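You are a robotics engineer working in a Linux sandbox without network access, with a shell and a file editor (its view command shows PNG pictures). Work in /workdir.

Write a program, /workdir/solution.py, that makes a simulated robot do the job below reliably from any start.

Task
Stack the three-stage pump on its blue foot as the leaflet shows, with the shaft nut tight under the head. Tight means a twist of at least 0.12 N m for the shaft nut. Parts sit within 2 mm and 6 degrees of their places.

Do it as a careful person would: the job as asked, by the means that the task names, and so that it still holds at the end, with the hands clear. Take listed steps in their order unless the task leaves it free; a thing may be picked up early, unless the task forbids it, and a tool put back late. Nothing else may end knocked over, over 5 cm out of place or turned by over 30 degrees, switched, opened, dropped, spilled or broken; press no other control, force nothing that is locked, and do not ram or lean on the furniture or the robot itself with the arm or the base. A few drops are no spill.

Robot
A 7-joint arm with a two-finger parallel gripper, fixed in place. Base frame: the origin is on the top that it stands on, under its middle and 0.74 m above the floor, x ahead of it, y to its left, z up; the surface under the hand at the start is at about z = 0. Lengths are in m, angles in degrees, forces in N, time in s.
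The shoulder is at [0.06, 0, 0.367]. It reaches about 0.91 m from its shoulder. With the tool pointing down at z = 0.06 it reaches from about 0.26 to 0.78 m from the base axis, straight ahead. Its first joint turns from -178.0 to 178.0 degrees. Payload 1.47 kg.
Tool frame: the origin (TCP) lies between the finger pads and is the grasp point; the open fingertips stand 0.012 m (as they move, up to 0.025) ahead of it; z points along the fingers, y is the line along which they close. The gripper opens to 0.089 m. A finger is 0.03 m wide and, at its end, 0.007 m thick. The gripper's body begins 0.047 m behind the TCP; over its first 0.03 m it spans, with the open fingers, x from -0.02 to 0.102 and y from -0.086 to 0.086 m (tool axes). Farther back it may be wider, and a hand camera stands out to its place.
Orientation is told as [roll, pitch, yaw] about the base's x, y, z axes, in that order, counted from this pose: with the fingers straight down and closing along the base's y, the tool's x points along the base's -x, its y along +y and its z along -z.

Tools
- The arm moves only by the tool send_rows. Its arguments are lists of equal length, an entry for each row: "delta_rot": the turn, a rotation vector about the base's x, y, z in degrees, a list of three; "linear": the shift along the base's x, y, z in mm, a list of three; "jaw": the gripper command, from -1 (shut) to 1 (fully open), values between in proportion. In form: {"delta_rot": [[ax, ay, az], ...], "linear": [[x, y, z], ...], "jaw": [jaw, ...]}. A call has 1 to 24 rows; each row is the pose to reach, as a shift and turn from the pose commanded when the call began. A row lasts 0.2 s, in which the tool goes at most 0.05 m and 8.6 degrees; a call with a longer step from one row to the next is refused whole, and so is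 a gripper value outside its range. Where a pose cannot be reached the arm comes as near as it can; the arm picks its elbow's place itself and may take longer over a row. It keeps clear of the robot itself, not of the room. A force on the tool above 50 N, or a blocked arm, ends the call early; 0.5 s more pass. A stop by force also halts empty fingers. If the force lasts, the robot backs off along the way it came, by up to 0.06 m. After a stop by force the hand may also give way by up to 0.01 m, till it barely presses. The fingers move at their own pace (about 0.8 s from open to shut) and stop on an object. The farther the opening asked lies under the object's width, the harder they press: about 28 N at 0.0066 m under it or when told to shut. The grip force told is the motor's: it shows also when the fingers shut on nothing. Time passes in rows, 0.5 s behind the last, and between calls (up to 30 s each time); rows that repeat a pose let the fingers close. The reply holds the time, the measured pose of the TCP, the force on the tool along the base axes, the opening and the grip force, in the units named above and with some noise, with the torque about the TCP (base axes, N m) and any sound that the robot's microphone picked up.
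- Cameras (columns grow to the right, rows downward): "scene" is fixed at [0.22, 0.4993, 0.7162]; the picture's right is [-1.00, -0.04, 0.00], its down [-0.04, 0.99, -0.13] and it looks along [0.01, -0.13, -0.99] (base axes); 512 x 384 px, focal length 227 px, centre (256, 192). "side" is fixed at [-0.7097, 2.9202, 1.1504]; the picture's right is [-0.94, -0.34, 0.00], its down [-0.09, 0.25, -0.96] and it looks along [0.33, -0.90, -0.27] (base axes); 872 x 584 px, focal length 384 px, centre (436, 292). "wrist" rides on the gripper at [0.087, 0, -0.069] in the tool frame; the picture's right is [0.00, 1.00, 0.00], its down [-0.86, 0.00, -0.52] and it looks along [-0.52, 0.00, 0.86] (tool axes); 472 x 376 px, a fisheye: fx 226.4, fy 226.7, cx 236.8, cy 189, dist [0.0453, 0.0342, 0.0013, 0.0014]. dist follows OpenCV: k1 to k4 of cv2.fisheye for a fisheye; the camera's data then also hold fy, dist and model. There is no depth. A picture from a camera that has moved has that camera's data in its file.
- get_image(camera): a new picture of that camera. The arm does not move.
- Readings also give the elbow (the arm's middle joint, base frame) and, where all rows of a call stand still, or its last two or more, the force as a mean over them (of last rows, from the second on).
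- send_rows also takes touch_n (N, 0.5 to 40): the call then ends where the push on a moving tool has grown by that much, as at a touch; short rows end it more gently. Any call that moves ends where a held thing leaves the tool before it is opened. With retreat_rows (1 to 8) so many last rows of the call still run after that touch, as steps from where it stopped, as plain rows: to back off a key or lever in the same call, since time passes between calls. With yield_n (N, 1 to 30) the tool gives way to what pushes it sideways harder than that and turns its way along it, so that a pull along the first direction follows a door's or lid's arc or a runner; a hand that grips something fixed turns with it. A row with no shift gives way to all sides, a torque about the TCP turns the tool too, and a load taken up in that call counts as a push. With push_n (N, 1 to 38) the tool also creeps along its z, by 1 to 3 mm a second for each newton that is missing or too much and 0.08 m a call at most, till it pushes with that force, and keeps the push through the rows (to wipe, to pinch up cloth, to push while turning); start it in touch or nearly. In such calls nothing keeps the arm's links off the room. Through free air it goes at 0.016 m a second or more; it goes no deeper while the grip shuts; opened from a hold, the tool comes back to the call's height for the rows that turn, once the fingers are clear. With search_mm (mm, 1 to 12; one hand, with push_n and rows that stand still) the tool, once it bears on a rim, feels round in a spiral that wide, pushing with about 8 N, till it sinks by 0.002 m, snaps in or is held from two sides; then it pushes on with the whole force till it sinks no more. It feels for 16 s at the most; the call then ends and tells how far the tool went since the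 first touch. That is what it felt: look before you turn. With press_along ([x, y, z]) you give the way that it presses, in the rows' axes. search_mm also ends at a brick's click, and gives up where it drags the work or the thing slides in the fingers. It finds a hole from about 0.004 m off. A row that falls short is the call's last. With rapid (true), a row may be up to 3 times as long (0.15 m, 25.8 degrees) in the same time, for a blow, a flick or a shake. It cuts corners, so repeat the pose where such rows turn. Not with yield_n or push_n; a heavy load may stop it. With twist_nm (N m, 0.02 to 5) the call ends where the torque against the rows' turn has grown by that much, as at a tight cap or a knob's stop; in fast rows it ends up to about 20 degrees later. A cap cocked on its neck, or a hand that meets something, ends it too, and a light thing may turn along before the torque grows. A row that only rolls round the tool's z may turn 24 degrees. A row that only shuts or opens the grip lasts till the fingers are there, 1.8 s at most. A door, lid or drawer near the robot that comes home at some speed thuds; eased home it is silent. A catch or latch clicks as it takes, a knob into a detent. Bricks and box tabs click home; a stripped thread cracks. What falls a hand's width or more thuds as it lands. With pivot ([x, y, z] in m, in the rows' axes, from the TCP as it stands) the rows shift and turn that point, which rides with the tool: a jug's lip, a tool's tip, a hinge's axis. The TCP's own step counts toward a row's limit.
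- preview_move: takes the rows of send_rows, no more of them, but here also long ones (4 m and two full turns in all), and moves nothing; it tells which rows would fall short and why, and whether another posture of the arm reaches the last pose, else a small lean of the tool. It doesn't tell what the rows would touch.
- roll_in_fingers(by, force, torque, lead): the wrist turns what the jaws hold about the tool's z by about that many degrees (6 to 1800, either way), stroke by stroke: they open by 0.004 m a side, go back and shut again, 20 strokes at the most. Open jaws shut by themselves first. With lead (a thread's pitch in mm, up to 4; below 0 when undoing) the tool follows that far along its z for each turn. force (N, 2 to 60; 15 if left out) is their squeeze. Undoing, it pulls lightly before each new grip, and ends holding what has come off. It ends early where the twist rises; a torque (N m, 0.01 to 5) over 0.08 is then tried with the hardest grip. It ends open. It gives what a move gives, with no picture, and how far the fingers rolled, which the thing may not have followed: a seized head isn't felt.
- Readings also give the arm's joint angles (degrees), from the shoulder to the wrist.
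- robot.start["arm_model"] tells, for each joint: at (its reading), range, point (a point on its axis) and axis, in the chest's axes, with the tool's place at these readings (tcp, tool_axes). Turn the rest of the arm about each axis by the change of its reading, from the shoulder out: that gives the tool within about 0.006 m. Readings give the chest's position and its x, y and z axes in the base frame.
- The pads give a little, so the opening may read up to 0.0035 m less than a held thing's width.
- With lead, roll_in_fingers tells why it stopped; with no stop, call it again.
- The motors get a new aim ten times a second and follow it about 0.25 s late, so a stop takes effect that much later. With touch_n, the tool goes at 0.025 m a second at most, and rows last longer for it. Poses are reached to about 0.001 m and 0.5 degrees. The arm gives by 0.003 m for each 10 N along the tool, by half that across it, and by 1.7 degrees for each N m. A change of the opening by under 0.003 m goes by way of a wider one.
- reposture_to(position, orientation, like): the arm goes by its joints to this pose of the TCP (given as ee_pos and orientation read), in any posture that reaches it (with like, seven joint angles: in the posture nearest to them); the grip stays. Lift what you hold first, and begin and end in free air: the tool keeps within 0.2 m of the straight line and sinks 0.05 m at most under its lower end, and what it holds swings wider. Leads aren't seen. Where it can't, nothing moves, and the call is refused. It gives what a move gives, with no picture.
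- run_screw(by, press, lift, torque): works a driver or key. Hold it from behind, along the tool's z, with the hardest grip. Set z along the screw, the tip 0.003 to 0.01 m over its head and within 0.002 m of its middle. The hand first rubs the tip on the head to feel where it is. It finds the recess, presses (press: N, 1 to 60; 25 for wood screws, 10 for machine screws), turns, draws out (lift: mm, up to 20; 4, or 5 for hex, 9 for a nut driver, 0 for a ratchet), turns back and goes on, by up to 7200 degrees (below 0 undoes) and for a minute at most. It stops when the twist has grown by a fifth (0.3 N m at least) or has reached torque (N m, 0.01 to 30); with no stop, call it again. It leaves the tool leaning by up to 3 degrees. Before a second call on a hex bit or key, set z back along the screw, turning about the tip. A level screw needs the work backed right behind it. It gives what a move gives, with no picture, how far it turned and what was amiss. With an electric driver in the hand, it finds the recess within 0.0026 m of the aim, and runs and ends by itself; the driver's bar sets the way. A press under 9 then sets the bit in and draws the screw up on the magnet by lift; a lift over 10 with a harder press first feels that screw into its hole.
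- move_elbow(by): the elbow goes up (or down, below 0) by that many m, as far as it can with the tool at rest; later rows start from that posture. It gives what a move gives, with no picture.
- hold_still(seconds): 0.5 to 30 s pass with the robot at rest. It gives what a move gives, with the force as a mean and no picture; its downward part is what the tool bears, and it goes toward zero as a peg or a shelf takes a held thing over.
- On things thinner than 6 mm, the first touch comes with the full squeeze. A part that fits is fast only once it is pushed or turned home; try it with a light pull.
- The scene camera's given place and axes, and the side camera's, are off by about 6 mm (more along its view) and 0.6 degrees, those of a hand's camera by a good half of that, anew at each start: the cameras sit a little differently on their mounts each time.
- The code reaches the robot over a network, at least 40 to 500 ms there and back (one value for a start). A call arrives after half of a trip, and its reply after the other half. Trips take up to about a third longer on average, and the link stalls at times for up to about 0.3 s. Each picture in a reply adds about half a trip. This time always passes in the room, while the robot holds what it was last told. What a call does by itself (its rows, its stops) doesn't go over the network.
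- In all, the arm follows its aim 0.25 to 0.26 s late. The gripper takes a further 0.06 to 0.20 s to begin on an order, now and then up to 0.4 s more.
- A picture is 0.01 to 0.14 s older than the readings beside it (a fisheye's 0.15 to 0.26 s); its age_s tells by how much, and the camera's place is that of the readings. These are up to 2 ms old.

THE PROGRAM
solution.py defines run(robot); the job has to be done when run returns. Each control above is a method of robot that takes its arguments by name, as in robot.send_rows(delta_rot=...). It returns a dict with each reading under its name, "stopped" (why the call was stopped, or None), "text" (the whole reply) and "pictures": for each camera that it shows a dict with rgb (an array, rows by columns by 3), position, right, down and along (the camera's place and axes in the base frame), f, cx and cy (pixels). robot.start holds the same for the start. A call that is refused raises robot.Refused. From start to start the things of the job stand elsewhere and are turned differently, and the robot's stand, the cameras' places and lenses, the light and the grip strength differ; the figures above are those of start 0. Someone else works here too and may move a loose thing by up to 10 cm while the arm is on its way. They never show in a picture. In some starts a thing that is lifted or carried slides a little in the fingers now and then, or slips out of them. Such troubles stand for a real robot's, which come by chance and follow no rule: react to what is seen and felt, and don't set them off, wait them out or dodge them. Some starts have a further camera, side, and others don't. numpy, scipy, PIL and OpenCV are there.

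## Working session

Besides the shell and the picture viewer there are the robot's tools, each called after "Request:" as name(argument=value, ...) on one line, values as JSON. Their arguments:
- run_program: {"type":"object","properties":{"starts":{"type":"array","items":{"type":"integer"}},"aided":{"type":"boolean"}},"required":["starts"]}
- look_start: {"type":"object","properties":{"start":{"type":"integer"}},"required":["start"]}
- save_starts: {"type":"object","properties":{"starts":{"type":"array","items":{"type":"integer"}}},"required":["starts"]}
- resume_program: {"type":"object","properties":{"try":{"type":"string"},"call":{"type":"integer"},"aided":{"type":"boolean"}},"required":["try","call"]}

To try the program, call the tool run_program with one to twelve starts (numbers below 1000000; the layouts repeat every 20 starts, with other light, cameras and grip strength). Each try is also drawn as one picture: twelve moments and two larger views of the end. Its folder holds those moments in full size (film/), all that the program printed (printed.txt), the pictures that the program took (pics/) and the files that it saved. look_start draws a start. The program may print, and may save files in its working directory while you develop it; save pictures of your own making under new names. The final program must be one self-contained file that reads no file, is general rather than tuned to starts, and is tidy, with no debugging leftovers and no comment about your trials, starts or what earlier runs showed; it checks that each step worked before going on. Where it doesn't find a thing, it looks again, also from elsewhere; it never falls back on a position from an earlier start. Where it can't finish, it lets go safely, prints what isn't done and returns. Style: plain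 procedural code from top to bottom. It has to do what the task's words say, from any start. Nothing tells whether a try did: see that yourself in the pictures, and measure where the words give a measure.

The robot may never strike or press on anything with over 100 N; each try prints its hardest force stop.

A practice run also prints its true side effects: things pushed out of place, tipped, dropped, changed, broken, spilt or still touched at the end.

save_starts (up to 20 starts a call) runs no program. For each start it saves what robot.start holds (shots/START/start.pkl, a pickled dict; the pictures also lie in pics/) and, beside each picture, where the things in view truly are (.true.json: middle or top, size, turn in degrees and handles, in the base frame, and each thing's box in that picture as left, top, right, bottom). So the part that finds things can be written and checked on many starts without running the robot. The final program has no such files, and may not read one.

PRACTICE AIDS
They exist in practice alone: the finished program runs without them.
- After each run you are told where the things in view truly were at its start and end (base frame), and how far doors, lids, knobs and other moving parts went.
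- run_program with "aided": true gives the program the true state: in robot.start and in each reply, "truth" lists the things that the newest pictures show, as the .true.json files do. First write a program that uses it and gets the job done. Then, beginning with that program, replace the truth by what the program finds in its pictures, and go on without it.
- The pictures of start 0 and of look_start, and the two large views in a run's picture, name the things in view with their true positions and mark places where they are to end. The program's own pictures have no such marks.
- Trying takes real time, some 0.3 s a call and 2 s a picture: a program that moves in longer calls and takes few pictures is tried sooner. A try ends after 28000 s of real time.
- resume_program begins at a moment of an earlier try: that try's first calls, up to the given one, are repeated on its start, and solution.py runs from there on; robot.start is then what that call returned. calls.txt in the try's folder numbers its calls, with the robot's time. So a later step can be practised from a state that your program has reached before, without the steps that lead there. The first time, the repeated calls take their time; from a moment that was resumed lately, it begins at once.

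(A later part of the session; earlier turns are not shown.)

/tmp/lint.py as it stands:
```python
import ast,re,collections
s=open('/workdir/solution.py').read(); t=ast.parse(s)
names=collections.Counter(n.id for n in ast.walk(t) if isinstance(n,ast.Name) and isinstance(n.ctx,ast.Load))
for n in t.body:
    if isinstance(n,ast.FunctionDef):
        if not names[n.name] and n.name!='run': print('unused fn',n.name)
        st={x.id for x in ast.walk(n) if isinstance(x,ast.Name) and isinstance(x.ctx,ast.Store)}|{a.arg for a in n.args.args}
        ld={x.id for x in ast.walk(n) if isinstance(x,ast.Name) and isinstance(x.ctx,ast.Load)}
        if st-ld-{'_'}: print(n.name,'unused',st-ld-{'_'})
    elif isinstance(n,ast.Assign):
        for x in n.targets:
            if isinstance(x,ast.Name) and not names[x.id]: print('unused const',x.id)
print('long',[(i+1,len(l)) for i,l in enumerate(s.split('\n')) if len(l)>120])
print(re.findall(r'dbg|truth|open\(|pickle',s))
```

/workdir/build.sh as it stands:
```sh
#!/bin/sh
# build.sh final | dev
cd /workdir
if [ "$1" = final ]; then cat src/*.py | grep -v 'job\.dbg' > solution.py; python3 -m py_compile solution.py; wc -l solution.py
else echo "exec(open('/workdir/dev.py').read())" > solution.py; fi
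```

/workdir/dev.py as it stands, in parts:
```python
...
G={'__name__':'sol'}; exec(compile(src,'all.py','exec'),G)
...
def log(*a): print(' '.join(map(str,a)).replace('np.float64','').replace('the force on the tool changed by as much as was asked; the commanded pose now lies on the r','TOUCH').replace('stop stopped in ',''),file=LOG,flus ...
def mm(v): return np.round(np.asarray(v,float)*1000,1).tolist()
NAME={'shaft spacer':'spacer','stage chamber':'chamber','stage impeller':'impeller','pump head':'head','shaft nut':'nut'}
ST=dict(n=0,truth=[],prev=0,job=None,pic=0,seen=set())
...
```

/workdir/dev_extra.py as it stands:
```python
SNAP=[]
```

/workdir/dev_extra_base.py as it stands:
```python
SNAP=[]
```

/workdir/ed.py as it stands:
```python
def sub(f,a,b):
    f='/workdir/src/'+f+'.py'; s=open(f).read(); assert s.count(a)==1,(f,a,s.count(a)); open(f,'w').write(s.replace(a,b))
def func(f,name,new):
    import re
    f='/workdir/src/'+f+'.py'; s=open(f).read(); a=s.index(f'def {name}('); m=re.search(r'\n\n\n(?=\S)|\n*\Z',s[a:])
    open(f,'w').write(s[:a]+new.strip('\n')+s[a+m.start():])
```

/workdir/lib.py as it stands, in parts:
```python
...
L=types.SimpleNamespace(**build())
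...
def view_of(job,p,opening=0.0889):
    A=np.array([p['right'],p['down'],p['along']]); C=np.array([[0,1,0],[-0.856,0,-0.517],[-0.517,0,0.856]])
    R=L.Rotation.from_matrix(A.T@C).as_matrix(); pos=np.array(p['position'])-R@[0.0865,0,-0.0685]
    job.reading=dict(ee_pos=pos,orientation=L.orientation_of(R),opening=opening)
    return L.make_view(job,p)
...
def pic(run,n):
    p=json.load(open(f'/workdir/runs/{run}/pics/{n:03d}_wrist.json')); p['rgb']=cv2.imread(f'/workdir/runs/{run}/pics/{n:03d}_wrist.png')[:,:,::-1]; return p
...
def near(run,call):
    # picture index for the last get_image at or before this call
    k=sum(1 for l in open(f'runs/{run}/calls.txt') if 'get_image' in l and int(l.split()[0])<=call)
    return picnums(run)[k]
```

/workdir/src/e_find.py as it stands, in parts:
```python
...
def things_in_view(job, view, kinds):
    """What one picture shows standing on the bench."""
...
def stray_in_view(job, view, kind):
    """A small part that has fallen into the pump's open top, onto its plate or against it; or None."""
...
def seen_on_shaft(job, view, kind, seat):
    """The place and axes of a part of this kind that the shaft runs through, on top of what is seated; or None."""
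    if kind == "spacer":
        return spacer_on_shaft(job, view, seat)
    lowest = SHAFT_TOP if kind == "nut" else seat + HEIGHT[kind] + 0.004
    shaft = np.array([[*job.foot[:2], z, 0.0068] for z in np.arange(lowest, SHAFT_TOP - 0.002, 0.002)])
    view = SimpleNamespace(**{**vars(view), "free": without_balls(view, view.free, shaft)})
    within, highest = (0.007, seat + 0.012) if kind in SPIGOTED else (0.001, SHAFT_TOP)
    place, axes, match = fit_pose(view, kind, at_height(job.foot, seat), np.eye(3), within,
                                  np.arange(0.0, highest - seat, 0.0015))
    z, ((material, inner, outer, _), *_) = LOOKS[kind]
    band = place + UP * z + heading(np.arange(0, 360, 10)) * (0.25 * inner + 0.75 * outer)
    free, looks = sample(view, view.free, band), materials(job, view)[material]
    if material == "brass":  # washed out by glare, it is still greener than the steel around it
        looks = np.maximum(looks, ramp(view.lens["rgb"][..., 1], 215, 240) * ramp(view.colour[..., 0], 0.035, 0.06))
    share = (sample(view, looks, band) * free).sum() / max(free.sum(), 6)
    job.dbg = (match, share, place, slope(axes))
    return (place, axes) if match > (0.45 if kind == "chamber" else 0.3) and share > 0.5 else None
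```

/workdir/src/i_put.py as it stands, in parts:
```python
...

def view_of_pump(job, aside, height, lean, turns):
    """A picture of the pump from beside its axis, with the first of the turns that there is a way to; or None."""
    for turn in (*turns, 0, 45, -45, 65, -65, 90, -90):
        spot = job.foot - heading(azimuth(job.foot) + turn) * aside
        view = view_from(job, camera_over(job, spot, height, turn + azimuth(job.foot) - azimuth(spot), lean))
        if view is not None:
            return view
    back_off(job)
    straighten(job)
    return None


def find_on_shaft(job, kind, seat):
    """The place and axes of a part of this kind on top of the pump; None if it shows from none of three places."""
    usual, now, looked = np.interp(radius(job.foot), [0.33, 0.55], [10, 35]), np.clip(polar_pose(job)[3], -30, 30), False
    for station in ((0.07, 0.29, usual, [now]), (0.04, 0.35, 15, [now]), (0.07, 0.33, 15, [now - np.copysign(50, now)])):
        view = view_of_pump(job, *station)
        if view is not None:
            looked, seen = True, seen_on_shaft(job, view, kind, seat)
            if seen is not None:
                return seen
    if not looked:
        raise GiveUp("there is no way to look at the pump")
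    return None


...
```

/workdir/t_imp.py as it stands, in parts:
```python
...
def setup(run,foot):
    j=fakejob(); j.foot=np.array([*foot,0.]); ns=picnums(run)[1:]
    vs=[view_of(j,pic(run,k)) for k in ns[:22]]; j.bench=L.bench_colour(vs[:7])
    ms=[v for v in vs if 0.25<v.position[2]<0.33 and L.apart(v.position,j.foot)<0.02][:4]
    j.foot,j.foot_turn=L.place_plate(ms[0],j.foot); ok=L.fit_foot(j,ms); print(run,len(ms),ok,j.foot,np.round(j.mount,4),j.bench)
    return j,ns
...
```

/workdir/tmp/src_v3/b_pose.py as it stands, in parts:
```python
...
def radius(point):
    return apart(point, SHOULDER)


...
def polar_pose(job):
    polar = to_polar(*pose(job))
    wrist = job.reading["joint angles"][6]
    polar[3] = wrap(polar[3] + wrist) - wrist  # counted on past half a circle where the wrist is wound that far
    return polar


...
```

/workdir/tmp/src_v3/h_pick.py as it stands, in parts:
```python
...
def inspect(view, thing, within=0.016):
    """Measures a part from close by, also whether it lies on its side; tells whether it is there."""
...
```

```bash
cd /workdir; cat > tmp/e2.py <<'EOF'
from ed import *
sub('e_find','''    return (place, axes) if match > (0.45 if kind == "chamber" else 0.3) and share > 0.5 else None''',
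'''    return (place, axes) if match > dict(chamber=0.45, impeller=0.15).get(kind, 0.3) and share > 0.5 else None''')
sub('i_put','''    usual, now, looked = np.interp(radius(job.foot), [0.33, 0.55], [10, 35]), np.clip(polar_pose(job)[3], -30, 30), False
    for station in ((0.07, 0.29, usual, [now]), (0.04, 0.35, 15, [now]), (0.07, 0.33, 15, [now - np.copysign(50, now)])):
''','''    lean, turn = np.interp(radius(job.foot), [0.33, 0.55], [10, 35]), np.clip(polar_pose(job)[3], -30, 30)
    looked = False
    for station in ((0.07, 0.29, lean, turn), (0.04, 0.35, 15, turn), (0.07, 0.33, 15, turn - np.copysign(50, turn))):
''')
sub('i_put','''def view_of_pump(job, aside, height, lean, turns):
    """A picture of the pump from beside its axis, with the first of the turns that there is a way to; or None."""
    for turn in (*turns, 0, 45, -45, 65, -65, 90, -90):''','''def view_of_pump(job, aside, height, lean, best_turn):
    """A picture of the pump from beside its axis, from the first side that there is a way to; or None."""
    for turn in (best_turn, 0, 45, -45, 65, -65, 90, -90):''')
EOF
PYTHONPATH=/workdir python3 tmp/e2.py
cat > dev_perch.py <<'EOF'
# development only: lets go of parts on purpose just over the shaft's tip, to practise the recovery
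exec(open('/workdir/dev_extra_base.py').read())
import random
PD=dict(done=set(),P=dict(spacer=0.35,impeller=0.8))
_so=G['slide_on']
def so(j,h,seat,d):
    if (h.kind,seat) not in PD['done']:
        PD['done'].add((h.kind,seat))
        if random.random()<PD['P'].get(h.kind,0):
            off=G['heading'](random.uniform(0,360))*random.uniform(0.001,0.004 if h.kind=='impeller' else 0.003)
            G['settle'](j,*G['carrying_pose'](h,G['at_height'](j.foot+off,G['SHAFT_TOP']+0.002),d))
            G['set_opening'](j,j.width+0.016); j.reading=j.robot.hold_still(seconds=1.0); j.jaw=-1; j.width=0.06
            j.jaw=G['jaw_for'](0.036)
            tr=j.robot.get_image(camera='wrist').get('truth',[])
            log(f"#{ST['n']} DROP",h.kind,'off',mm(off),'seat',seat,[(round(1000*G['apart'](t['centre'],j.foot)),round(t['centre'][2]*1000),t['tilt']) for t in tr if NAME.get(t['name'])==h.kind and (G['apart'](t['centre'],j.foot)<0.13 or t['tilt']>3)])
            return False
    return _so(j,h,seat,d)
G['slide_on']=so
_fp2=G['fit_part']
def fp2(j,kind,seat):
    if kind=='nut': raise G['GiveUp']('practice ends here')
    return _fp2(j,kind,seat)
G['fit_part']=fp2
EOF
cp dev_perch.py dev_extra.py; ./build.sh final; python3 /tmp/lint.py; ./build.sh dev
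```

```text
1619 solution.py
long []
[]
```

Request:
run_program(starts=[801,810,820,822,826,832], aided=true)

```text
start 801: the program ran to its end; ended at 1687 s after 1048 calls; force stops 0; side effects: none; picture: runs/066_start801/film.png
truly, at the start (base frame, m): shaft spacer middle [0.311, -0.272, 0.008], turned -7.0 degrees; stage chamber middle [0.16, -0.548, 0.019], turned 90.0 degrees; stage impeller middle [0.381, -0.375, 0.008], turned 83.0 degrees; shaft spacer middle [0.301, -0.468, 0.008], turned -143.0 degrees; stage chamber middle [0.2, -0.759, 0.019], turned -98.0 degrees; stage impeller middle [0.156, -0.437, 0.008], turned -73.0 degrees; shaft spacer middle [0.362, -0.215, 0.008], turned 111.0 degrees; stage chamber middle [0.339, -0.626, 0.019], turned 106.0 degrees; stage impeller middle [0.331, 0.092, 0.008], turned -92.0 degrees; pump head middle [0.219, 0.03, 0.019], turned 82.0 degrees; shaft nut middle [0.358, -0.502, 0.008], turned -133.0 degrees
truly, at the end (base frame, m): stage chamber middle [0.271, -0.365, 0.047], turned 90.0 degrees; stage impeller middle [0.381, -0.375, 0.008], turned 83.0 degrees; shaft spacer middle [0.27, -0.365, 0.063], turned 174.0 degrees; stage chamber middle [0.2, -0.759, 0.019], turned -98.0 degrees; stage impeller middle [0.27, -0.365, 0.047], turned -30.0 degrees; stage chamber middle [0.269, -0.366, 0.082], turned 73.0 degrees; stage impeller middle [0.331, 0.092, 0.008], turned -92.0 degrees; pump head middle [0.219, 0.03, 0.019], turned 82.0 degrees; shaft nut middle [0.358, -0.502, 0.008], turned -133.0 degrees; leaflet middle [-0.045, -0.458, 0.133], turned 93.0 degrees
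Stopped: the chamber could not be put on. Not put on: chamber, impeller, spacer, chamber, impeller, nut, head.
calls 1048 previews 114

start 810: the program ran to its end; ended at 614 s after 405 calls; force stops 0; side effects: none; picture: runs/066_start810/film.png
truly, at the start (base frame, m): shaft spacer middle [0.351, 0.275, 0.008], turned 133.0 degrees; stage chamber middle [0.253, -0.112, 0.019], turned 143.0 degrees; stage impeller middle [0.314, -0.236, 0.008], turned -111.0 degrees; shaft spacer middle [0.472, 0.154, 0.008], turned -9.0 degrees; stage chamber middle [0.349, 0.448, 0.019], turned 76.0 degrees; stage impeller middle [0.557, -0.006, 0.008], turned -130.0 degrees; shaft spacer middle [0.277, 0.128, 0.008], turned -67.0 degrees; stage chamber middle [0.178, 0.252, 0.019], turned -10.0 degrees; stage impeller middle [0.733, -0.068, 0.008], turned -10.0 degrees; pump head middle [0.576, -0.259, 0.019], turned -51.0 degrees; shaft nut middle [0.603, 0.068, 0.008], turned -179.0 degrees
truly, at the end (base frame, m): stage chamber middle [0.4, 0.067, 0.079], turned -146.0 degrees; stage impeller middle [0.399, 0.067, 0.111], turned -45.0 degrees; stage chamber middle [0.399, 0.067, 0.047], turned -17.0 degrees; stage chamber middle [0.4, 0.067, 0.111], turned -79.0 degrees; pump head middle [0.576, -0.259, 0.019], turned -51.0 degrees; shaft nut middle [0.603, 0.068, 0.008], turned -179.0 degrees
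Stopped: practice ends here. Not put on: nut, head.
calls 405 previews 50

start 820: the program ran to its end; ended at 472 s after 355 calls; force stops 0; side effects: none; picture: runs/066_start820/film.png
truly, at the start (base frame, m): shaft spacer middle [0.441, 0.343, 0.008], turned -147.0 degrees; stage chamber middle [0.149, 0.392, 0.019], turned -137.0 degrees; stage impeller middle [0.484, 0.272, 0.008], turned 98.0 degrees; shaft spacer middle [0.348, 0.634, 0.008], turned 90.0 degrees; stage chamber middle [0.475, 0.578, 0.019], turned 128.0 degrees; stage impeller middle [0.278, -0.054, 0.008], turned -73.0 degrees; shaft spacer middle [0.404, 0.4, 0.008], turned 31.0 degrees; stage chamber middle [0.31, 0.408, 0.019], turned -153.0 degrees; stage impeller middle [0.457, 0.152, 0.008], turned -159.0 degrees; pump head middle [0.192, 0.127, 0.019], turned 67.0 degrees; shaft nut middle [0.362, -0.077, 0.008], turned -78.0 degrees; leaflet middle [0.648, 0.286, 0.133], turned -92.0 degrees
truly, at the end (base frame, m): stage chamber middle [0.331, 0.265, 0.079], turned 159.0 degrees; stage impeller middle [0.33, 0.265, 0.047], turned 150.0 degrees; stage chamber middle [0.331, 0.266, 0.111], turned 89.0 degrees; stage impeller middle [0.33, 0.265, 0.111], turned -25.0 degrees; stage chamber middle [0.33, 0.265, 0.047], turned 162.0 degrees; stage impeller middle [0.33, 0.265, 0.079], turned -90.0 degrees; pump head middle [0.192, 0.127, 0.019], turned 67.0 degrees; shaft nut middle [0.362, -0.077, 0.008], turned -78.0 degrees; leaflet middle [0.648, 0.286, 0.133], turned -92.0 degrees
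Stopped: practice ends here. Not put on: nut, head.
calls 355 previews 40

start 822: the program ran to its end; ended at 461 s after 348 calls; force stops 0; side effects: none; picture: runs/066_start822/film.png
truly, at the start (base frame, m): shaft spacer middle [0.466, 0.015, 0.008], turned 20.0 degrees; stage chamber middle [0.49, 0.115, 0.019], turned -42.0 degrees; stage impeller middle [0.42, -0.275, 0.008], turned -76.0 degrees; shaft spacer middle [0.419, 0.048, 0.008], turned 122.0 degrees; stage chamber middle [0.417, 0.238, 0.019], turned 31.0 degrees; stage impeller middle [0.65, 0.009, 0.008], turned 1.0 degrees; shaft spacer middle [0.609, 0.091, 0.008], turned 30.0 degrees; stage chamber middle [0.284, -0.115, 0.019], turned 161.0 degrees; stage impeller middle [0.715, -0.102, 0.008], turned -149.0 degrees; pump head middle [0.6, -0.427, 0.019], turned 94.0 degrees; shaft nut middle [0.546, -0.261, 0.008], turned -98.0 degrees
truly, at the end (base frame, m): stage chamber middle [0.541, -0.074, 0.047], turned -66.0 degrees; stage chamber middle [0.541, -0.074, 0.079], turned -10.0 degrees; stage impeller middle [0.541, -0.074, 0.047], turned 15.0 degrees; stage chamber middle [0.542, -0.074, 0.111], turned 119.0 degrees; stage impeller middle [0.541, -0.074, 0.111], turned -165.0 degrees; pump head middle [0.6, -0.427, 0.019], turned 94.0 degrees; shaft nut middle [0.546, -0.261, 0.008], turned -98.0 degrees; leaflet middle [0.728, 0.177, 0.133], turned -47.0 degrees
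Stopped: practice ends here. Not put on: nut, head.
calls 348 previews 46

start 826: the program ran to its end; ended at 756 s after 482 calls; force stops 0; side effects: none; picture: runs/066_start826/film.png
truly, at the start (base frame, m): shaft spacer middle [0.447, 0.138, 0.008], turned 164.0 degrees; stage chamber middle [0.53, 0.085, 0.019], turned 141.0 degrees; stage impeller middle [0.48, -0.347, 0.008], turned -49.0 degrees; shaft spacer middle [0.418, 0.063, 0.008], turned -89.0 degrees; stage chamber middle [0.269, 0.126, 0.019], turned 120.0 degrees; stage impeller middle [0.755, -0.158, 0.008], turned 83.0 degrees; shaft spacer middle [0.653, -0.108, 0.008], turned 176.0 degrees; stage chamber middle [0.383, -0.224, 0.019], turned 108.0 degrees; stage impeller middle [0.579, -0.181, 0.008], turned -27.0 degrees; pump head middle [0.629, -0.299, 0.019], turned 145.0 degrees; shaft nut middle [0.322, 0.01, 0.008], turned 121.0 degrees
truly, at the end (base frame, m): stage chamber middle [0.47, -0.074, 0.047], turned 119.0 degrees; stage chamber middle [0.471, -0.074, 0.111], turned -19.0 degrees; stage impeller middle [0.47, -0.074, 0.111], turned 75.0 degrees; stage chamber middle [0.47, -0.074, 0.079], turned 134.0 degrees; pump head middle [0.629, -0.299, 0.019], turned 145.0 degrees; shaft nut middle [0.322, 0.01, 0.008], turned 121.0 degrees
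Stopped: practice ends here. Not put on: nut, head.
calls 482 previews 49

start 832: the program ran to its end; ended at 582 s after 365 calls; force stops 0; side effects: none; picture: runs/066_start832/film.png
truly, at the start (base frame, m): shaft spacer middle [0.357, 0.112, 0.008], turned 92.0 degrees; stage chamber middle [0.242, 0.455, 0.019], turned -179.0 degrees; stage impeller middle [0.501, 0.47, 0.008], turned -92.0 degrees; shaft spacer middle [0.37, 0.206, 0.008], turned 31.0 degrees; stage chamber middle [0.104, 0.437, 0.019], turned 147.0 degrees; stage impeller middle [0.759, 0.391, 0.008], turned 95.0 degrees; shaft spacer middle [0.204, 0.164, 0.008], turned 114.0 degrees; stage chamber middle [0.108, 0.251, 0.019], turned 27.0 degrees; stage impeller middle [0.626, 0.347, 0.008], turned 133.0 degrees; pump head middle [0.785, 0.24, 0.019], turned -137.0 degrees; shaft nut middle [0.249, 0.369, 0.008], turned -79.0 degrees
truly, at the end (base frame, m): stage chamber middle [0.385, 0.33, 0.047], turned 158.0 degrees; stage chamber middle [0.385, 0.33, 0.079], turned 106.0 degrees; stage impeller middle [0.385, 0.33, 0.111], turned 123.0 degrees; stage chamber middle [0.385, 0.33, 0.111], turned 69.0 degrees; pump head middle [0.785, 0.24, 0.019], turned -137.0 degrees; shaft nut middle [0.249, 0.369, 0.008], turned -79.0 degrees; leaflet middle [0.41, 0.641, 0.133], turned -2.0 degrees
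Stopped: practice ends here. Not put on: nut, head.
calls 365 previews 50
```

```bash
cd /workdir; cp tmp/final_v3.py solution.py; for s in 801 810 820 822 826 832; do echo == $s; grep -E "DROP|seen_on_shaft|regrip|set_down" runs/066_start$s/log.txt | cut -c1-210 | head -24; done
```

```text
== 801
#82 t124 seen_on_shaft [0.0s] (True, 'spacer', True, [0.63, 0.0], [0.0, 0.0, 0.0], 0, [([-0.3, -0.3, 0.0], 0, -16.0)])
#122 t191 seen_on_shaft [0.1s] (True, 'chamber', True, [1.13, 0.99], [0.4, 0.1, -0.2], (0.4), [([0.7, -0.3, 0.0], 0, 107.0)])
#143 DROP impeller off [1.1, 0.6, 0.0] seat 0.039 [(111, 8, 0), (0, 47, 0)]
#149 t230 seen_on_shaft [0.0s] (True, 'impeller', True, [0.52, 0.99], [0.1, 0.1, -0.1], (1.8), [([-0.3, -0.3, 0.0], 0, -30.0)])
#173 DROP spacer off [1.8, -2.3, 0.0] seat 0.055 [(108, 8, 0), (24, 56, 90)]
#179 t274 seen_on_shaft [0.0s] (False, 'spacer', False, [0.02, 0.0], [0.0, 0.0, 72.0], 0, [([-4.3, -23.3, -7.0], 90, 90.0)])
#183 t278 seen_on_shaft [0.0s] (False, 'spacer', False, [0.26, 0.0], [0.0, 0.0, 72.0], 0, [([-4.3, -23.3, -7.0], 90, 90.0)])
#187 t282 seen_on_shaft [0.0s] (False, 'spacer', False, [0.02, 0.0], [0.0, 0.0, 72.0], 0, [([-4.3, -23.3, -7.0], 90, 90.0)])
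#277 t422 seen_on_shaft [0.0s] (True, 'spacer', True, [1.19, 0.0], [0.0, 0.0, 0.0], 0, [([0.7, -0.3, 0.0], 0, -133.0), ([-4.3, -23.3, -6.0], 90, 90.0)])
#335 t518 set_down [0.4s] (True, [])
#384 t600 set_down [0.1s] (True, [])
#444 t697 seen_on_shaft [0.2s] (True, 'chamber', False, [0.97, 0.95], [-0.7, -3.3, 0.2], (1.4), [([-1.3, -2.3, 3.0], 7, 86.0)])
#454 t718 regrip [0.0s] (True, ['chamber'])
#461 t727 seen_on_shaft [0.1s] (True, 'chamber', False, [0.99, 0.95], [-1.8, -3.1, 1.1], (1.1), [([-2.3, -2.3, 3.0], 8, 88.0)])
#473 t750 regrip [0.0s] (True, ['chamber'])
#496 t793 set_down [0.1s] (True, [])
#500 t798 seen_on_shaft [0.1s] (False, 'chamber', False, [0.24, 0.9], [-1.8, -0.7, -0.0], (0.0), [])
#504 t802 seen_on_shaft [0.1s] (False, 'chamber', False, [0.34, 0.88], [2.1, 2.8, -0.1], (0.3), [])
#509 t808 seen_on_shaft [0.2s] (False, 'chamber', False, [0.34, 0.75], [-2.5, 2.0, -0.3], (1.8), [])
#564 t904 set_down [0.1s] (True, [])
#629 t1004 seen_on_shaft [0.1s] (True, 'chamber', True, [1.08, 0.93], [0.7, -1.3, 1.5], (3.0), [([0.7, -0.3, 4.0], 5, 81.0)])
#641 t1028 regrip [0.0s] (True, ['chamber'])
#665 t1071 set_down [0.1s] (True, [])
#669 t1076 seen_on_shaft [0.1s] (False, 'chamber', False, [0.28, 0.94], [-3.1, -2.5, -0.5], (1.9), [])
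== 810
#86 t133 seen_on_shaft [0.0s] (True, 'spacer', True, [0.65, 0.0], [0.0, 0.0, 0.0], 0, [([0.1, 0.1, 0.0], 0, -63.0)])
#125 t204 seen_on_shaft [0.1s] (True, 'chamber', True, [1.16, 0.98], [0.4, 0.6, -0.4], (0.3), [([0.1, 1.1, 0.0], 0, -17.0)])
#180 t285 seen_on_shaft [0.0s] (True, 'impeller', True, [0.69, 1.0], [-0.0, 0.1, 0.3], (0.1), [([0.1, 0.1, 0.0], 0, -47.0)])
#211 t337 seen_on_shaft [0.0s] (True, 'spacer', True, [0.78, 0.0], [0.0, 0.0, 0.0], 0, [([0.1, 1.1, 0.0], 0, 41.0)])
#258 t416 seen_on_shaft [0.1s] (True, 'chamber', True, [1.19, 0.97], [-0.0, 0.9, -0.2], (0.3), [([0.1, 1.1, 0.0], 0, -147.0)])
#287 DROP impeller off [2.4, 0.8, 0.0] seat 0.07100000000000001 [(0, 47, 0), (1, 79, 0)]
#300 t471 seen_on_shaft [0.0s] (True, 'impeller', True, [0.76, 1.0], [-0.2, 0.3, 0.5], (2.1), [([-0.9, 0.1, -0.0], 0, -45.0)])
#326 DROP spacer off [0.8, 1.1, 0.0] seat 0.087 [(1, 63, 0), (0, 31, 0), (1, 95, 0)]
#338 t521 seen_on_shaft [0.0s] (True, 'spacer', True, [0.88, 0.0], [0.0, 0.0, 0.0], 0, [([-0.9, 1.1, 0.0], 0, -65.0)])
#377 t577 seen_on_shaft [0.2s] (True, 'chamber', True, [1.12, 1.0], [0.4, 0.8, -0.4], (0.8), [([0.1, 0.1, 0.0], 0, -79.0)])
#398 DROP impeller off [-1.0, 1.5, 0.0] seat 0.10300000000000001 [(1, 111, 0), (0, 47, 0), (1, 79, 0)]
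#404 t611 seen_on_shaft [0.0s] (True, 'impeller', True, [0.82, 1.0], [-0.1, 0.2, -0.0], (2.1), [([-0.9, 0.1, -0.0], 0, -45.0)])
== 820
#87 t118 seen_on_shaft [0.0s] (True, 'spacer', True, [0.79, 0.0], [0.0, 0.0, 0.0], 0, [([0.4, 0.3, 0.0], 0, -161.0)])
#126 t178 seen_on_shaft [0.1s] (True, 'chamber', True, [1.28, 0.97], [-0.4, 0.2, -0.7], (0.4), [([0.4, -0.7, 0.0], 0, 162.0)])
#151 DROP impeller off [-0.5, -1.8, 0.0] seat 0.039 [(1, 47, 0)]
#157 t212 seen_on_shaft [0.0s] (True, 'impeller', True, [0.75, 1.0], [0.1, 0.2, 1.0], (0.1), [([0.4, -0.7, 0.0], 0, 150.0)])
#181 DROP spacer off [-0.9, 1.0, 0.0] seat 0.055 [(2, 63, 0)]
#187 t255 seen_on_shaft [0.0s] (True, 'spacer', True, [1.1, 0.0], [0.0, 0.0, 0.0], 0, [([1.4, -0.7, 0.0], 0, -4.0)])
#228 t313 seen_on_shaft [0.1s] (True, 'chamber', True, [1.27, 0.97], [0.1, 0.1, 0.0], (0.4), [([1.4, -0.7, 0.0], 0, 160.0)])
#255 DROP impeller off [-1.6, 1.2, 0.0] seat 0.07100000000000001 [(1, 47, 0), (1, 79, 0)]
#261 t346 seen_on_shaft [0.0s] (True, 'impeller', True, [0.85, 1.0], [-0.1, 0.1, -0.0], (1.3), [([0.4, -0.7, -0.0], 0, -90.0)])
#288 t384 seen_on_shaft [0.0s] (True, 'spacer', True, [1.17, 0.0], [0.0, 0.0, 0.0], 0, [([0.4, 0.3, 0.0], 0, 115.0)])
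#325 t433 seen_on_shaft [0.1s] (True, 'chamber', True, [1.21, 0.98], [0.6, 0.8, -0.0], (0.7), [([1.4, 0.3, 0.0], 0, 89.0)])
#354 t470 seen_on_shaft [0.0s] (True, 'impeller', True, [0.89, 1.0], [0.0, -0.1, -0.2], (1.6), [([0.4, -0.7, -0.0], 0, -25.0)])
== 822
#73 DROP spacer off [-1.6, 0.5, 0.0] seat 0.023 [(0, 31, 0)]
#79 t99 seen_on_shaft [0.0s] (True, 'spacer', True, [0.52, 0.0], [0.0, 0.0, 0.0], 0, [([0.1, -0.4, 0.0], 0, -13.0)])
#118 t161 seen_on_shaft [0.1s] (True, 'chamber', True, [1.0, 1.0], [0.3, 0.6, -0.3], (0.4), [([0.1, -0.4, 0.0], 0, -66.0)])
#142 DROP impeller off [1.6, -1.7, 0.0] seat 0.039 [(0, 47, 0)]
#148 t196 seen_on_shaft [0.1s] (True, 'impeller', True, [0.58, 1.0], [-0.2, -0.0, -0.7], (1.0), [([0.1, -0.4, 0.0], 0, 15.0)])
#172 DROP spacer off [-2.0, 1.4, 0.0] seat 0.055 [(0, 31, 0), (0, 63, 0)]
#178 t234 seen_on_shaft [0.0s] (True, 'spacer', True, [0.91, 0.0], [0.0, 0.0, 0.0], 0, [([0.1, -0.4, 0.0], 0, 122.0)])
#220 t297 seen_on_shaft [0.1s] (True, 'chamber', True, [1.02, 1.0], [0.4, 1.0, -0.9], (0.6), [([0.1, 0.6, 0.0], 0, -11.0)])
#242 DROP impeller off [2.4, -1.4, 0.0] seat 0.07100000000000001 [(0, 79, 0), (0, 47, 0)]
#248 t332 seen_on_shaft [0.0s] (True, 'impeller', True, [0.62, 1.0], [-0.1, -0.0, -0.7], (1.1), [([0.1, -0.4, -0.0], 0, -44.0)])
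#271 DROP spacer off [1.2, 0.9, 0.0] seat 0.087 [(0, 31, 0), (0, 63, 0), (0, 95, 0)]
#277 t369 seen_on_shaft [0.0s] (True, 'spacer', True, [0.93, 0.0], [0.0, 0.0, 0.0], 0, [([0.1, -0.4, 0.0], 0, -15.0)])
#323 t432 seen_on_shaft [0.1s] (True, 'chamber', True, [0.98, 1.0], [1.0, 0.1, -0.7], (0.5), [([1.1, -0.4, 0.0], 0, 119.0)])
#341 DROP impeller off [-1.3, -0.2, 0.0] seat 0.10300000000000001 [(0, 79, 0), (0, 47, 0), (0, 111, 0)]
#347 t459 seen_on_shaft [0.0s] (True, 'impeller', True, [0.6, 1.0], [-0.0, -0.0, -1.7], (0.8), [([0.1, -0.4, -0.0], 0, -165.0)])
== 826
#80 t132 seen_on_shaft [0.0s] (True, 'spacer', True, [0.61, 0.0], [0.0, 0.0, 0.0], 0, [([0.1, -0.2, 0.0], 0, -110.0)])
#118 t203 seen_on_shaft [0.1s] (True, 'chamber', True, [1.01, 1.0], [0.7, 0.2, -0.6], (0.4), [([1.1, -0.2, 0.0], 0, 118.0)])
#158 DROP impeller off [-2.4, -0.9, 0.0] seat 0.039 [(0, 47, 0)]
#164 t272 seen_on_shaft [0.0s] (True, 'impeller', True, [0.59, 1.0], [0.1, -0.1, -0.0], (1.6), [([0.1, -0.2, 0.0], 0, -45.0)])
#191 DROP spacer off [2.3, 1.4, 0.0] seat 0.055 [(2, 63, 0), (0, 31, 0)]
#197 t321 seen_on_shaft [0.0s] (True, 'spacer', True, [0.82, 0.0], [0.0, 0.0, 0.0], 0, [([1.1, -1.2, 0.0], 0, 109.0)])
#240 t392 seen_on_shaft [0.1s] (True, 'chamber', True, [1.04, 1.0], [0.2, 0.5, -0.4], (0.4), [([0.1, -0.2, 0.0], 0, 133.0)])
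#266 DROP impeller off [-2.6, -0.9, 0.0] seat 0.07100000000000001 [(5, 132, 44), (0, 47, 0)]
#272 t440 seen_on_shaft [0.0s] (True, 'impeller', False, [0.25, 1.0], [0.0, 0.1, 47.8], (0.6), [([-4.9, -0.2, 53.0], 44, -58.0)])
#284 t460 regrip [0.0s] (True, ['impeller'])
#290 t467 seen_on_shaft [0.1s] (True, 'impeller', True, [0.57, 1.0], [-0.1, -0.1, -0.9], (1.2), [([0.1, -0.2, -0.0], 0, -45.0)])
#311 DROP spacer off [-0.7, -1.7, 0.0] seat 0.087 [(2, 63, 0), (0, 31, 0), (1, 95, 0)]
#318 t506 seen_on_shaft [0.0s] (True, 'spacer', True, [0.87, 0.0], [0.0, 0.0, 0.0], 0, [([0.1, 0.8, 0.0], 0, 149.0)])
#449 t705 seen_on_shaft [0.1s] (True, 'chamber', True, [1.0, 1.0], [0.6, 0.5, -0.6], (0.7), [([1.1, -0.2, 0.0], 0, -19.0)])
#475 DROP impeller off [1.4, -1.3, 0.0] seat 0.10300000000000001 [(0, 79, 0), (0, 111, 0), (0, 47, 0)]
#481 t753 seen_on_shaft [0.1s] (True, 'impeller', True, [0.63, 1.0], [-0.0, 0.3, 1.5], (2.4), [([0.1, -0.2, -0.0], 0, 75.0)])
== 832
#77 DROP spacer off [-2.4, -0.1, 0.0] seat 0.023 [(0, 31, 0)]
#83 t126 seen_on_shaft [0.0s] (True, 'spacer', True, [0.5, 0.0], [0.0, 0.0, 0.0], 0, [([-0.5, 0.1, 0.0], 0, 68.0)])
#114 t188 seen_on_shaft [0.1s] (True, 'chamber', True, [0.92, 1.0], [-0.1, 0.3, -0.2], (0.3), [([-0.5, 0.1, 0.0], 0, 157.0)])
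#137 DROP impeller off [-0.5, 2.3, 0.0] seat 0.039 [(0, 47, 0)]
#143 t233 seen_on_shaft [0.1s] (True, 'impeller', True, [0.58, 1.0], [0.0, -0.0, 0.0], (1.6), [([-0.5, 0.1, 0.0], 0, -121.0)])
#179 t294 seen_on_shaft [0.0s] (True, 'spacer', True, [0.93, 0.0], [0.0, 0.0, 0.0], 0, [([-0.5, 0.1, 0.0], 0, 57.0)])
#216 t355 seen_on_shaft [0.1s] (True, 'chamber', True, [0.98, 1.0], [-0.2, 1.0, -0.6], (0.9), [([-0.5, 1.1, 0.0], 0, 106.0)])
#240 DROP impeller off [0.2, -3.2, 0.0] seat 0.07100000000000001 [(0, 47, 0), (0, 79, 0)]
#248 t403 seen_on_shaft [0.0s] (True, 'impeller', True, [0.62, 1.0], [0.1, 0.0, 0.0], (1.2), [([-0.5, 0.1, -0.0], 0, 120.0)])
#279 DROP spacer off [2.1, 2.1, 0.0] seat 0.087 [(0, 31, 0), (0, 95, 0)]
#286 t456 seen_on_shaft [0.0s] (True, 'spacer', True, [0.78, 0.0], [0.0, 0.0, 0.0], 0, [([-0.5, 0.1, 0.0], 0, 32.0)])
#331 t522 seen_on_shaft [0.1s] (True, 'chamber', True, [0.92, 1.0], [0.0, 0.2, -0.5], (0.2), [([-0.5, 0.1, 0.0], 0, 69.0)])
#364 t579 seen_on_shaft [0.0s] (True, 'impeller', True, [0.56, 1.0], [-0.2, 0.2, 0.4], (1.2), [([-0.5, 0.1, -0.0], 0, 123.0)])
```

```bash
cd /workdir; awk '/^#173 DROP/,/^#27[0-9] /' runs/066_start801/log.txt | grep -v settle | cut -c1-230 | head -50; sed -n 75,100p src/e_find.py; grep -n "def pump_floor" -A8 src/*.py
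```

```text
#173 DROP spacer off [1.8, -2.3, 0.0] seat 0.055 [(108, 8, 0), (24, 56, 90)]
#173 t265 put_on [0.1s] (False, [0.055])
#179 t274 seen_on_shaft [0.0s] (False, 'spacer', False, [0.02, 0.0], [0.0, 0.0, 72.0], 0, [([-4.3, -23.3, -7.0], 90, 90.0)])
#183 t278 seen_on_shaft [0.0s] (False, 'spacer', False, [0.26, 0.0], [0.0, 0.0, 72.0], 0, [([-4.3, -23.3, -7.0], 90, 90.0)])
#187 t282 seen_on_shaft [0.0s] (False, 'spacer', False, [0.02, 0.0], [0.0, 0.0, 72.0], 0, [([-4.3, -23.3, -7.0], 90, 90.0)])
#191 t285 look_near [0.3s] [('spa', 0.299, -0.467, 11.1), ('spa', 0.102, -0.076, 0.6), ([0.301, -0.468, 0.008], 0), ([0.266, -0.388, 0.056], 90)]
    #194 reposture_to {'position': [0.5031634888554937, 0.07814167995011866, 0.42], 'orientation': [0.0, 0.0, -169.99999999999997], 'like': [10.0, -5, 0, 110, 0, 75, 0]} {'stopped': None, 'ee_pos': [0.5038, 0.0783, 0.4196], 'openi
#195 t295 plan_grip [0.0s] ('spacer', [298.9, -466.6], 'r', (0.52), 'turn', 90, (40, 0, 0.0), 24)
#198 t302 inspect (True, 'spacer', [0.64, 0.41], None, [300.6, -467.5, 0.0], None, 'TRUE [301.0, -468.0, 8.0] yaw -143.0 tilt 0')
#205 t314 pick [0.6s] None
#205 t314 plan_grip [0.1s] None
SNAP noplan call 205
#205 t314 look_closer [0.0s] [('nut', 0.358, -0.503, 11.8), ('cha', 0.347, -0.638, 8.5), ('cha', 0.198, -0.774, 4.4), ('imp', 0.384, -0.377, 3.1), ('imp', 0.333, 0.094, 2.6), ('hea', 0.221, 0.027, 1.9), ('spa', 0.102, -0.076, 0.6)
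#205 t314 pick [0.1s] None
#205 t314 plan_grip [0.1s] None
#205 t314 look_closer [0.0s] [('nut', 0.358, -0.503, 11.8), ('cha', 0.347, -0.638, 8.5), ('cha', 0.198, -0.774, 4.4), ('imp', 0.384, -0.377, 3.1), ('imp', 0.333, 0.094, 2.6), ('hea', 0.221, 0.027, 1.9), ('spa', 0.102, -0.076, 0.6)
#205 t314 pick [0.1s] None
#205 t314 plan_grip [0.1s] None
#238 t355 look_again [2.4s] [('nut', 0.358, -0.503, 15.5), ('cha', 0.344, -0.622, 11.8), ('cha', 0.2, -0.761, 6.7), ('imp', 0.384, -0.377, 4.2), ('spa', 0.216, -0.499, 2.9), ('imp', 0.333, 0.094, 2.6), ('hea', 0.221, 0.027, 1.9), 
#238 t355 pick [2.5s] None
    #241 reposture_to {'position': [0.28500000000000003, 0.3897114317029974, 0.42], 'orientation': [0.0, 0.0, -120.00000000000001], 'like': [60.0, -5, 0, 110, 0, 75, 0]} {'stopped': None, 'ee_pos': [0.2848, 0.3896, 0.42], 'opening
#242 t363 plan_grip [0.0s] ('spacer', [215.7, -498.9], 'r', (0.52), 'turn', 0, (40, 0, 0.0), 38)
#246 t373 inspect (True, 'spacer', [0.57, 0.38], None, [216.1, -498.9, 0.0], None, 'TRUE [216.0, -500.0, 8.0] yaw -145.0 tilt 0')
#253 t384 pick [0.6s] off [-15.7, 0.0, 29.2] centre [215.5, -497.4, 57.4] tiltvec [0.3, -0.3] flats 59.9 w 0.0206
#254 t384 low_route [0.0s] True
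#254 t384 plan_placing [0.0s] (0, 9)
   reckoned [270.7, -366.4, 153.7]
#257 t388 check_held [0.1s] (True, 1.02, 'off [-15.7, -0.8, 29.2] centre [270.4, -365.8, 153.3] tiltvec [-0.3, -1.7] flats 12.3 w 0.0206', 'TRUE [271.0, -367.0, 153.0] yaw -133.0 tilt 0')
#260 t394 lower [0.0s] (True, 'for', 108.0, [0.0, 0.9, 108.9])
#261 t397 lower [0.0s] (True, 'for', 64.0, [-0.4, 0.8, 63.2])
    #262 row 10: TOUCH [] [266.9, -357.5, 87.5] [-0.5, -0.4, -0.7] 0.0206
#262 t400 lower [0.0s] (False, 'for', 52.0, [0.7, 0.6, 55.3])
#262 t400 slide_on [0.0s] (True, [0.055, (-60.034)])
#263 t402 put_on [0.1s] (True, [0.055])
    #269 elbow up [-0.0728, -0.1806, 0.5645] [-139.8, 48.6, 91.3, 114.0, 126.0, -46.0, -174.8] None
    #270 LOWELBOW send_rows [-0.0826, -0.2647, 0.3612] [-127.0, 95.9, 117.7, 108.4, 90.7, -93.0, -175.6]
    #270 stop  [('out of reach', 'row 2 (row 2: joint 6, 7 at its end (1 is at the shoulder); short by 0.009 m and 4.0 degrees)')] [208.6, -456.1, 270.6] [0.1, -0.3, 0.3] 0.0306
    #273 elbow up [-0.0229, -0.1619, 0.6026] [-134.2, 37.3, 93.8, 129.7, 115.8, -45.0, -128.7] None
   STACK spacer [0.7, -0.3, 63.0] tilt 0 yaw -133.0
   STACK spacer [-4.3, -23.3, 57.0] tilt 90 yaw 90.0
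#277 t422 seen_on_shaft [0.0s] (True, 'spacer', True, [1.19, 0.0], [0.0, 0.0, 0.0], 0, [([0.7, -0.3, 0.0], 0, -133.0), ([-4.3, -23.3, -6.0], 90, 90.0)])
    uv, material = project(view, grid + UP * 0.009), LOOKS[kind][1][0][0]
    free = np.where(out < 0.046, *(pixels_at(open_pixels(job, view, stack), uv) for stack in (False, True)))
    shown = pixels_at(materials(job, view)[material], uv) * free
    middle, around = (cv2.filter2D(shown, -1, band_kernel(*band, 0.002)) for band in ((0.003, 0.009), (0.015, 0.02)))
    likeness = (middle - around) * possible
    job.dbg = likeness.max()
    return loose_part(kind, grid.reshape(-1, 3)[likeness.argmax()]) if likeness.max() > 0.55 else None


def shows_bare_bench(job, view, thing):
    """Whether the picture shows clearly that the thing is not at its place."""
    z, ((material, inner, outer, expected), *_) = LOOKS[thing.kind]
    sight = thing.place - view.position
    if np.linalg.norm(sight) > min(0.7, 1.6 * view.position[2]):
        return False
    slack = min(thing.doubt, 0.012) if thing.kind in SMALL else 0.0
    centres = flat_grid(at_height(thing.place, z), slack, 0.003).reshape(-1, 1, 3)
    band = centres + heading(np.arange(0, 360, 15)) * np.resize([0.75 * inner + 0.25 * outer, 0.75 * outer], (24, 1))
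    if sample(view, open_pixels(job, view), band).mean() < 0.9:
        return False
    shown = materials(job, view)
    return (sample(view, shown[material], band).mean(-1).max() < 0.4 * expected
            and sample(view, shown["bench"], band).mean() > 0.4)


def note_things(job, views, keep=None):
src/f_room.py:32:def pump_floor(job):
src/f_room.py-33-    """The height of what lies open inside the pump's top."""
src/f_room.py-34-    return max(job.stack_top - 0.0198, 0.023)
src/f_room.py-35-
src/f_room.py-36-
src/f_room.py-37-def pump_gap(job, balls):
src/f_room.py-38-    port = box(job.foot + heading(job.port) * 0.05, job.port, 0.017, 0.013, -1.0, 0.031)
src/f_room.py-39-    gaps = [(polytope_gap(space, balls[:, :3]) - balls[:, 3]).min() for space in (plate_space(job), port)]
src/f_room.py-40-    return min(*gaps, shaft_gap(job, balls), cylinder_gap(balls, job.foot, 0.055, 0.031, bore=CHAMBER_WALL),
```

```bash
cd /workdir; awk '/^#318 /,/^#449 /' runs/066_start826/log.txt | grep -v -E "settle|reckoned" | cut -c1-200 | head -60
```

```text
#318 t506 seen_on_shaft [0.0s] (True, 'spacer', True, [0.87, 0.0], [0.0, 0.0, 0.0], 0, [([0.1, 0.8, 0.0], 0, 149.0)])
#318 t506 fit_part [0.7s] (False, ['spacer', 0.087])
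    #323 reposture_to {'position': [0.465373756738909, -0.19537685980531022, 0.42], 'orientation': [0.0, 0.0, 154.26745770093737], 'like': [-25.732542299062644, -5, 0, 110, 0, 75, 0]} {'stopped': None
#324 t515 plan_grip [0.0s] ('chamber', [250.5, 146.1], 'r', (0.24), 'turn', 75, (40, 1, 0.0), 21)
#327 t522 inspect (True, 'chamber', [0.57], None, [267.5, 129.1, 0.0], None, 'TRUE [269.0, 126.0, 19.0] yaw 120.0 tilt 0')
#327 t522 pick [0.4s] None
#328 t522 plan_grip [0.0s] ('chamber', [267.5, 129.1], 'r', (0.24), 'turn', 75, (40, 1, 0.0), 1)
#331 t526 inspect (True, 'chamber', [0.98], None, [268.6, 125.8, 0.0], None, 'TRUE [269.0, 126.0, 19.0] yaw 120.0 tilt 0')
#339 t539 pick [0.5s] None
#339 t539 plan_grip [0.0s] None
SNAP noplan call 339
#399 t625 look_again [5.2s] [('hea', 0.623, -0.296, 35.2), ('imp', 0.753, -0.157, 19.5), ('nut', 0.32, 0.01, 15.7), ('cha', 0.187, 0.105, 1.9)]
#399 t625 pick [5.2s] None
    #402 reposture_to {'position': [0.28500000000000003, 0.3897114317029974, 0.42], 'orientation': [0.0, 0.0, -120.00000000000001], 'like': [60.0, -5, 0, 110, 0, 75, 0]} {'stopped': None, 'ee_pos': [0
#403 t634 plan_grip [0.0s] ('chamber', [187.1, 104.8], 'r', (0.16), 'turn', 90, (40, 1, 0.0), 14)
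#409 t642 inspect (True, 'chamber', [1.26], None, [192.5, 109.2, 0.0], None, 'TRUE [193.0, 109.0, 19.0] yaw 120.0 tilt 0')
#416 t653 pick [0.5s] off [-24.6, -42.8, 40.2] centre [192.5, 107.9, 68.9] tiltvec [0.0, -0.0] flats 0.0 w 0.007
#417 t653 low_route [0.0s] True
#417 t653 plan_placing [0.0s] (0, 30)
    #421 elbow up [0.232, -0.1172, 0.5785] [140.0, -34.7, -155.3, 151.8, -72.1, -27.3, -12.3] None
#428 t671 check_held [0.1s] (True, 1.02, 'off [-24.0, -42.7, 39.0] centre [470.1, -74.2, 166.5] tiltvec [-0.9, -1.1] flats 40.3 w 0.007', 'TRUE [471.0, -75.0, 166.0] yaw -20.0 tilt 2')
#432 t678 lower [0.0s] (True, 'for', 101.0, [0.4, -2.0, 98.9])
    #435 row 9: TOUCHo [] [456.4, -113.7, 141.0] [-0.3, 0.0, -0.9] 0.007
#435 t682 lower [0.0s] (False, 'for', 89.0, [0.4, 0.4, 95.2])
#436 t688 wriggle [0.0s] ([0.2, 0.9, 93.1], [-0.7, -0.8, 3.0])
   STACK chamber [0.1, 0.8, 112.0] tilt 1 yaw -20.0
   STACK chamber [0.1, 0.8, 79.0] tilt 0 yaw 134.0
#438 t689 check_held [0.1s] (True, 1.01, 'off [-24.2, -42.8, 38.7] centre [469.5, -72.7, 112.2] tiltvec [-1.3, 0.1] flats 40.2 w 0.007', 'TRUE [470.0, -73.0, 112.0] yaw -20.0 tilt 1')
#440 t692 slide_on [0.1s] (True, [0.092, (-10.203)])
#441 t694 put_on [0.3s] (True, [0.092])
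    #447 elbow up [0.0249, 0.0052, 0.6597] [-21.5, -16.0, -11.7, 160.2, 30.4, 31.5, -93.3] None
   STACK chamber [1.1, -0.2, 111.0] tilt 0 yaw -19.0
#449 t705 seen_on_shaft [0.1s] (True, 'chamber', True, [1.0, 1.0], [0.6, 0.5, -0.6], (0.7), [([1.1, -0.2, 0.0], 0, -19.0)])
```

```bash
cd /workdir; grep -E "measure_foot|look_again|look_near" runs/066_start801/log.txt | cut -c1-620 | head -4; sed -n 100,128p src/e_find.py; sed -n 42,75p src/f_room.py
cat > t_st.py <<'EOF'
from t_imp import *
run='066_start801'
j,ns=setup(run,(0.27,-0.365)); j.stack_top=0.066; j.port=0
for c in (179,183,187,191):
    k=near(run,c); v=view_of(j,pic(run,k),0.031); t=L.stray_in_view(j,v,'spacer')
    print(c,k,round(float(j.dbg),2),t and np.round((t.place-j.foot)*1000), t and L.inspect(v,t,within=0.008), t and (np.round((t.place-j.foot)*1000),t.lying,np.round(v.dbg,2)),[(np.round(x.place,3),round(x.support,2)) for x in L.things_in_view(j,v,['spacer'])])
cv2.imwrite('tmp/m.png',np.hstack([pic(run,near(run,c))['rgb'] for c in (183,191)])[:,:,::-1])
EOF
python3 t_st.py
```

```text
#50 t69 measure_foot [3.7s] ([270.3, -364.7, 0.0], (-0.0), [1.03, -0.2, -1.61, -0.1, 0.34, 0.03], [40.0, 0.1, 0.17], [('spa', 0.311, -0.272, 7.9), ('imp', 0.155, -0.437, 7.9), ('spa', 0.301, -0.466, 7.6), ('spa', 0.362, -0.215, 7.0), ('nut', 0.359, -0.504, 6.7), ('cha', 0.15, -0.568, 5.7), ('cha', 0.345, -0.652, 5.4), ('cha', 0.198, -0.766, 3.0), ('imp', 0.333, 0.094, 2.6), ('hea', 0.221, 0.027, 1.9), ('imp', 0.384, -0.374, 1.4)])
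#191 t285 look_near [0.3s] [('spa', 0.299, -0.467, 11.1), ('spa', 0.102, -0.076, 0.6), ([0.301, -0.468, 0.008], 0), ([0.266, -0.388, 0.056], 90)]
#238 t355 look_again [2.4s] [('nut', 0.358, -0.503, 15.5), ('cha', 0.344, -0.622, 11.8), ('cha', 0.2, -0.761, 6.7), ('imp', 0.384, -0.377, 4.2), ('spa', 0.216, -0.499, 2.9), ('imp', 0.333, 0.094, 2.6), ('hea', 0.221, 0.027, 1.9), ('spa', 0.102, -0.076, 0.6)]
#698 t1116 look_near [0.3s] [('cha', 0.176, -0.777, 8.7), ('cha', 0.495, -0.29, 1.0), ([0.27, -0.365, 0.047], 0), ([0.2, -0.759, 0.019], 0), ([0.493, -0.285, 0.019], 0)]
def note_things(job, views, keep=None):
    """Brings the list of loose parts up to date with new pictures; keep is one that has just been measured."""
    sightings = [thing for view in views for thing in things_in_view(job, view, HEIGHT)]
    ranked = [(thing.doubt, thing) for thing in sightings] + [(1.5 * thing.doubt, thing) for thing in job.things]
    kept = [] if keep is None else [keep]
    for _, thing in sorted(ranked, key=lambda entry: (entry[1].kind in SMALL, entry[0])):
        hidden = (apart(thing.place, job.foot) < 0.07 + RADIUS[thing.kind] * 0.8
                  or polytope_gap(job.leaflet, thing.place + UP * 0.005) < 0)
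        if (thing is keep or hidden and thing.doubt > MEASURED
                or any(kind == thing.kind and apart(thing.place, place) < 0.02 for kind, place in job.mirages)
                or any(shows_bare_bench(job, view, thing) for view in views)):
            continue
        same = [other for other in kept if (thing.kind in SMALL or other.kind not in SMALL)
                and apart(thing.place, other.place) < 0.9 * (RADIUS[thing.kind] + RADIUS[other.kind])]
        if not same:
            kept.append(thing)
        elif same[0].kind == thing.kind:
            same[0].support += thing.support
    kept.sort(key=lambda thing: -thing.support)
    job.things = [thing for n, thing in enumerate(kept) if thing is keep or thing.support > 3
                  or sum(other.kind == thing.kind for other in kept[:n]) < job.left[thing.kind]]


def forget(job, thing):
    job.things = [other for other in job.things if other is not thing]


def find_leaflet(job, views):
    """Fits the leaning sheet behind the foot; returns the faces of the space that it and its stand take."""
               cylinder_gap(balls, job.foot, 0.048, job.stack_top, bore=CHAMBER_WALL))


def room_gap(job, balls, but=None):
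    """The least gap between the balls and the leaflet, the robot's stand and the loose parts."""
    stand = box([0.001, 0.041], 0.0, 0.137, 0.172, 0.067, 0.101)
    gaps = [(polytope_gap(job.leaflet, balls[:, :3]) - balls[:, 3]).min() - 0.008,
            (polytope_gap(stand, balls[:, :3]) - balls[:, 3]).min(), cylinder_gap(balls, SHOULDER, 0.064, 0.3)]
    low = balls[balls[:, 2] - balls[:, 3] < 0.07]
    if len(low):
        gaps += [cylinder_gap(low, thing.place, RADIUS[thing.kind] + thing.doubt, HEIGHT[thing.kind])
                 for thing in job.things if thing is not but]
    return min(gaps)


def held_balls(held):
    """The part in the hand, as balls in tool axes."""
    size, top = RADIUS[held.kind] - 0.003, HEIGHT[held.kind] - 0.003
    points = np.vstack([heading(np.arange(0, 360, 20)) * r + UP * z
                        for r, z in ((size, 0.003), (size, top), (0.6 * size, 0.003), (0.25 * size, 0.003))])
    return np.c_[held.offset + points @ held.axes.T, np.full(len(points), 0.004)]


def path_gap(job, path, opening, held=None, but=None, give=0.0):
    """The least gap that the hand and what it holds keep along a path; fingers and part count as thinner by give."""
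    fine = np.vstack([path] + [path[:-1] + np.diff(path, axis=0) * share for share in (1 / 3, 2 / 3)])
    poses = from_polar(fine)
    hand = placed(hand_balls(opening), *poses)
    balls = hand if held is None else np.vstack([hand, placed(held_balls(held), *poses)])
    behind_fingers = hand[hand[:, 3] > 0.01]
    balls[:, 3] -= give * (balls[:, 3] < 0.01)
    return min(room_gap(job, balls, but), pump_gap(job, balls), (behind_fingers[:, 2] - behind_fingers[:, 3]).min())


066_start801 4 True [ 0.27023938 -0.3646721   0.        ] [ 1.100e-03 -2.000e-04 -1.600e-03 -1.003e-01  3.331e-01  3.110e-02] [0.12128972 0.04788321 4.974824  ]
179 213 0.75 [  30. -100.    0.] True (array([  29., -103.,    0.]), None, array([0.54])) [(array([ 0.3  , -0.466,  0.   ]), np.float32(1.0))]
183 217 0.76 [  30. -100.    0.] True (array([  31., -101.,    0.]), np.float64(108.0), array([0.53, 0.81])) [(array([ 0.301, -0.467,  0.   ]), np.float32(1.0))]
187 222 0.74 [  28. -100.    0.] True (array([  29., -103.,    0.]), None, array([0.56])) [(array([ 0.3  , -0.466,  0.   ]), np.float32(1.0))]
191 226 0.75 [  30. -106.    0.] True (array([  31., -102.,    0.]), np.float64(102.0), array([0.61, 0.66])) [(array([ 0.102, -0.076,  0.   ]), np.float32(0.59)), (array([ 0.181, -0.717,  0.   ]), np.float32(0.22)), (array([ 0.202, -0.713,  0.   ]), np.float32(0.18)), (array([ 0.301, -0.467,  0.   ]), np.float32(1.0))]
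```

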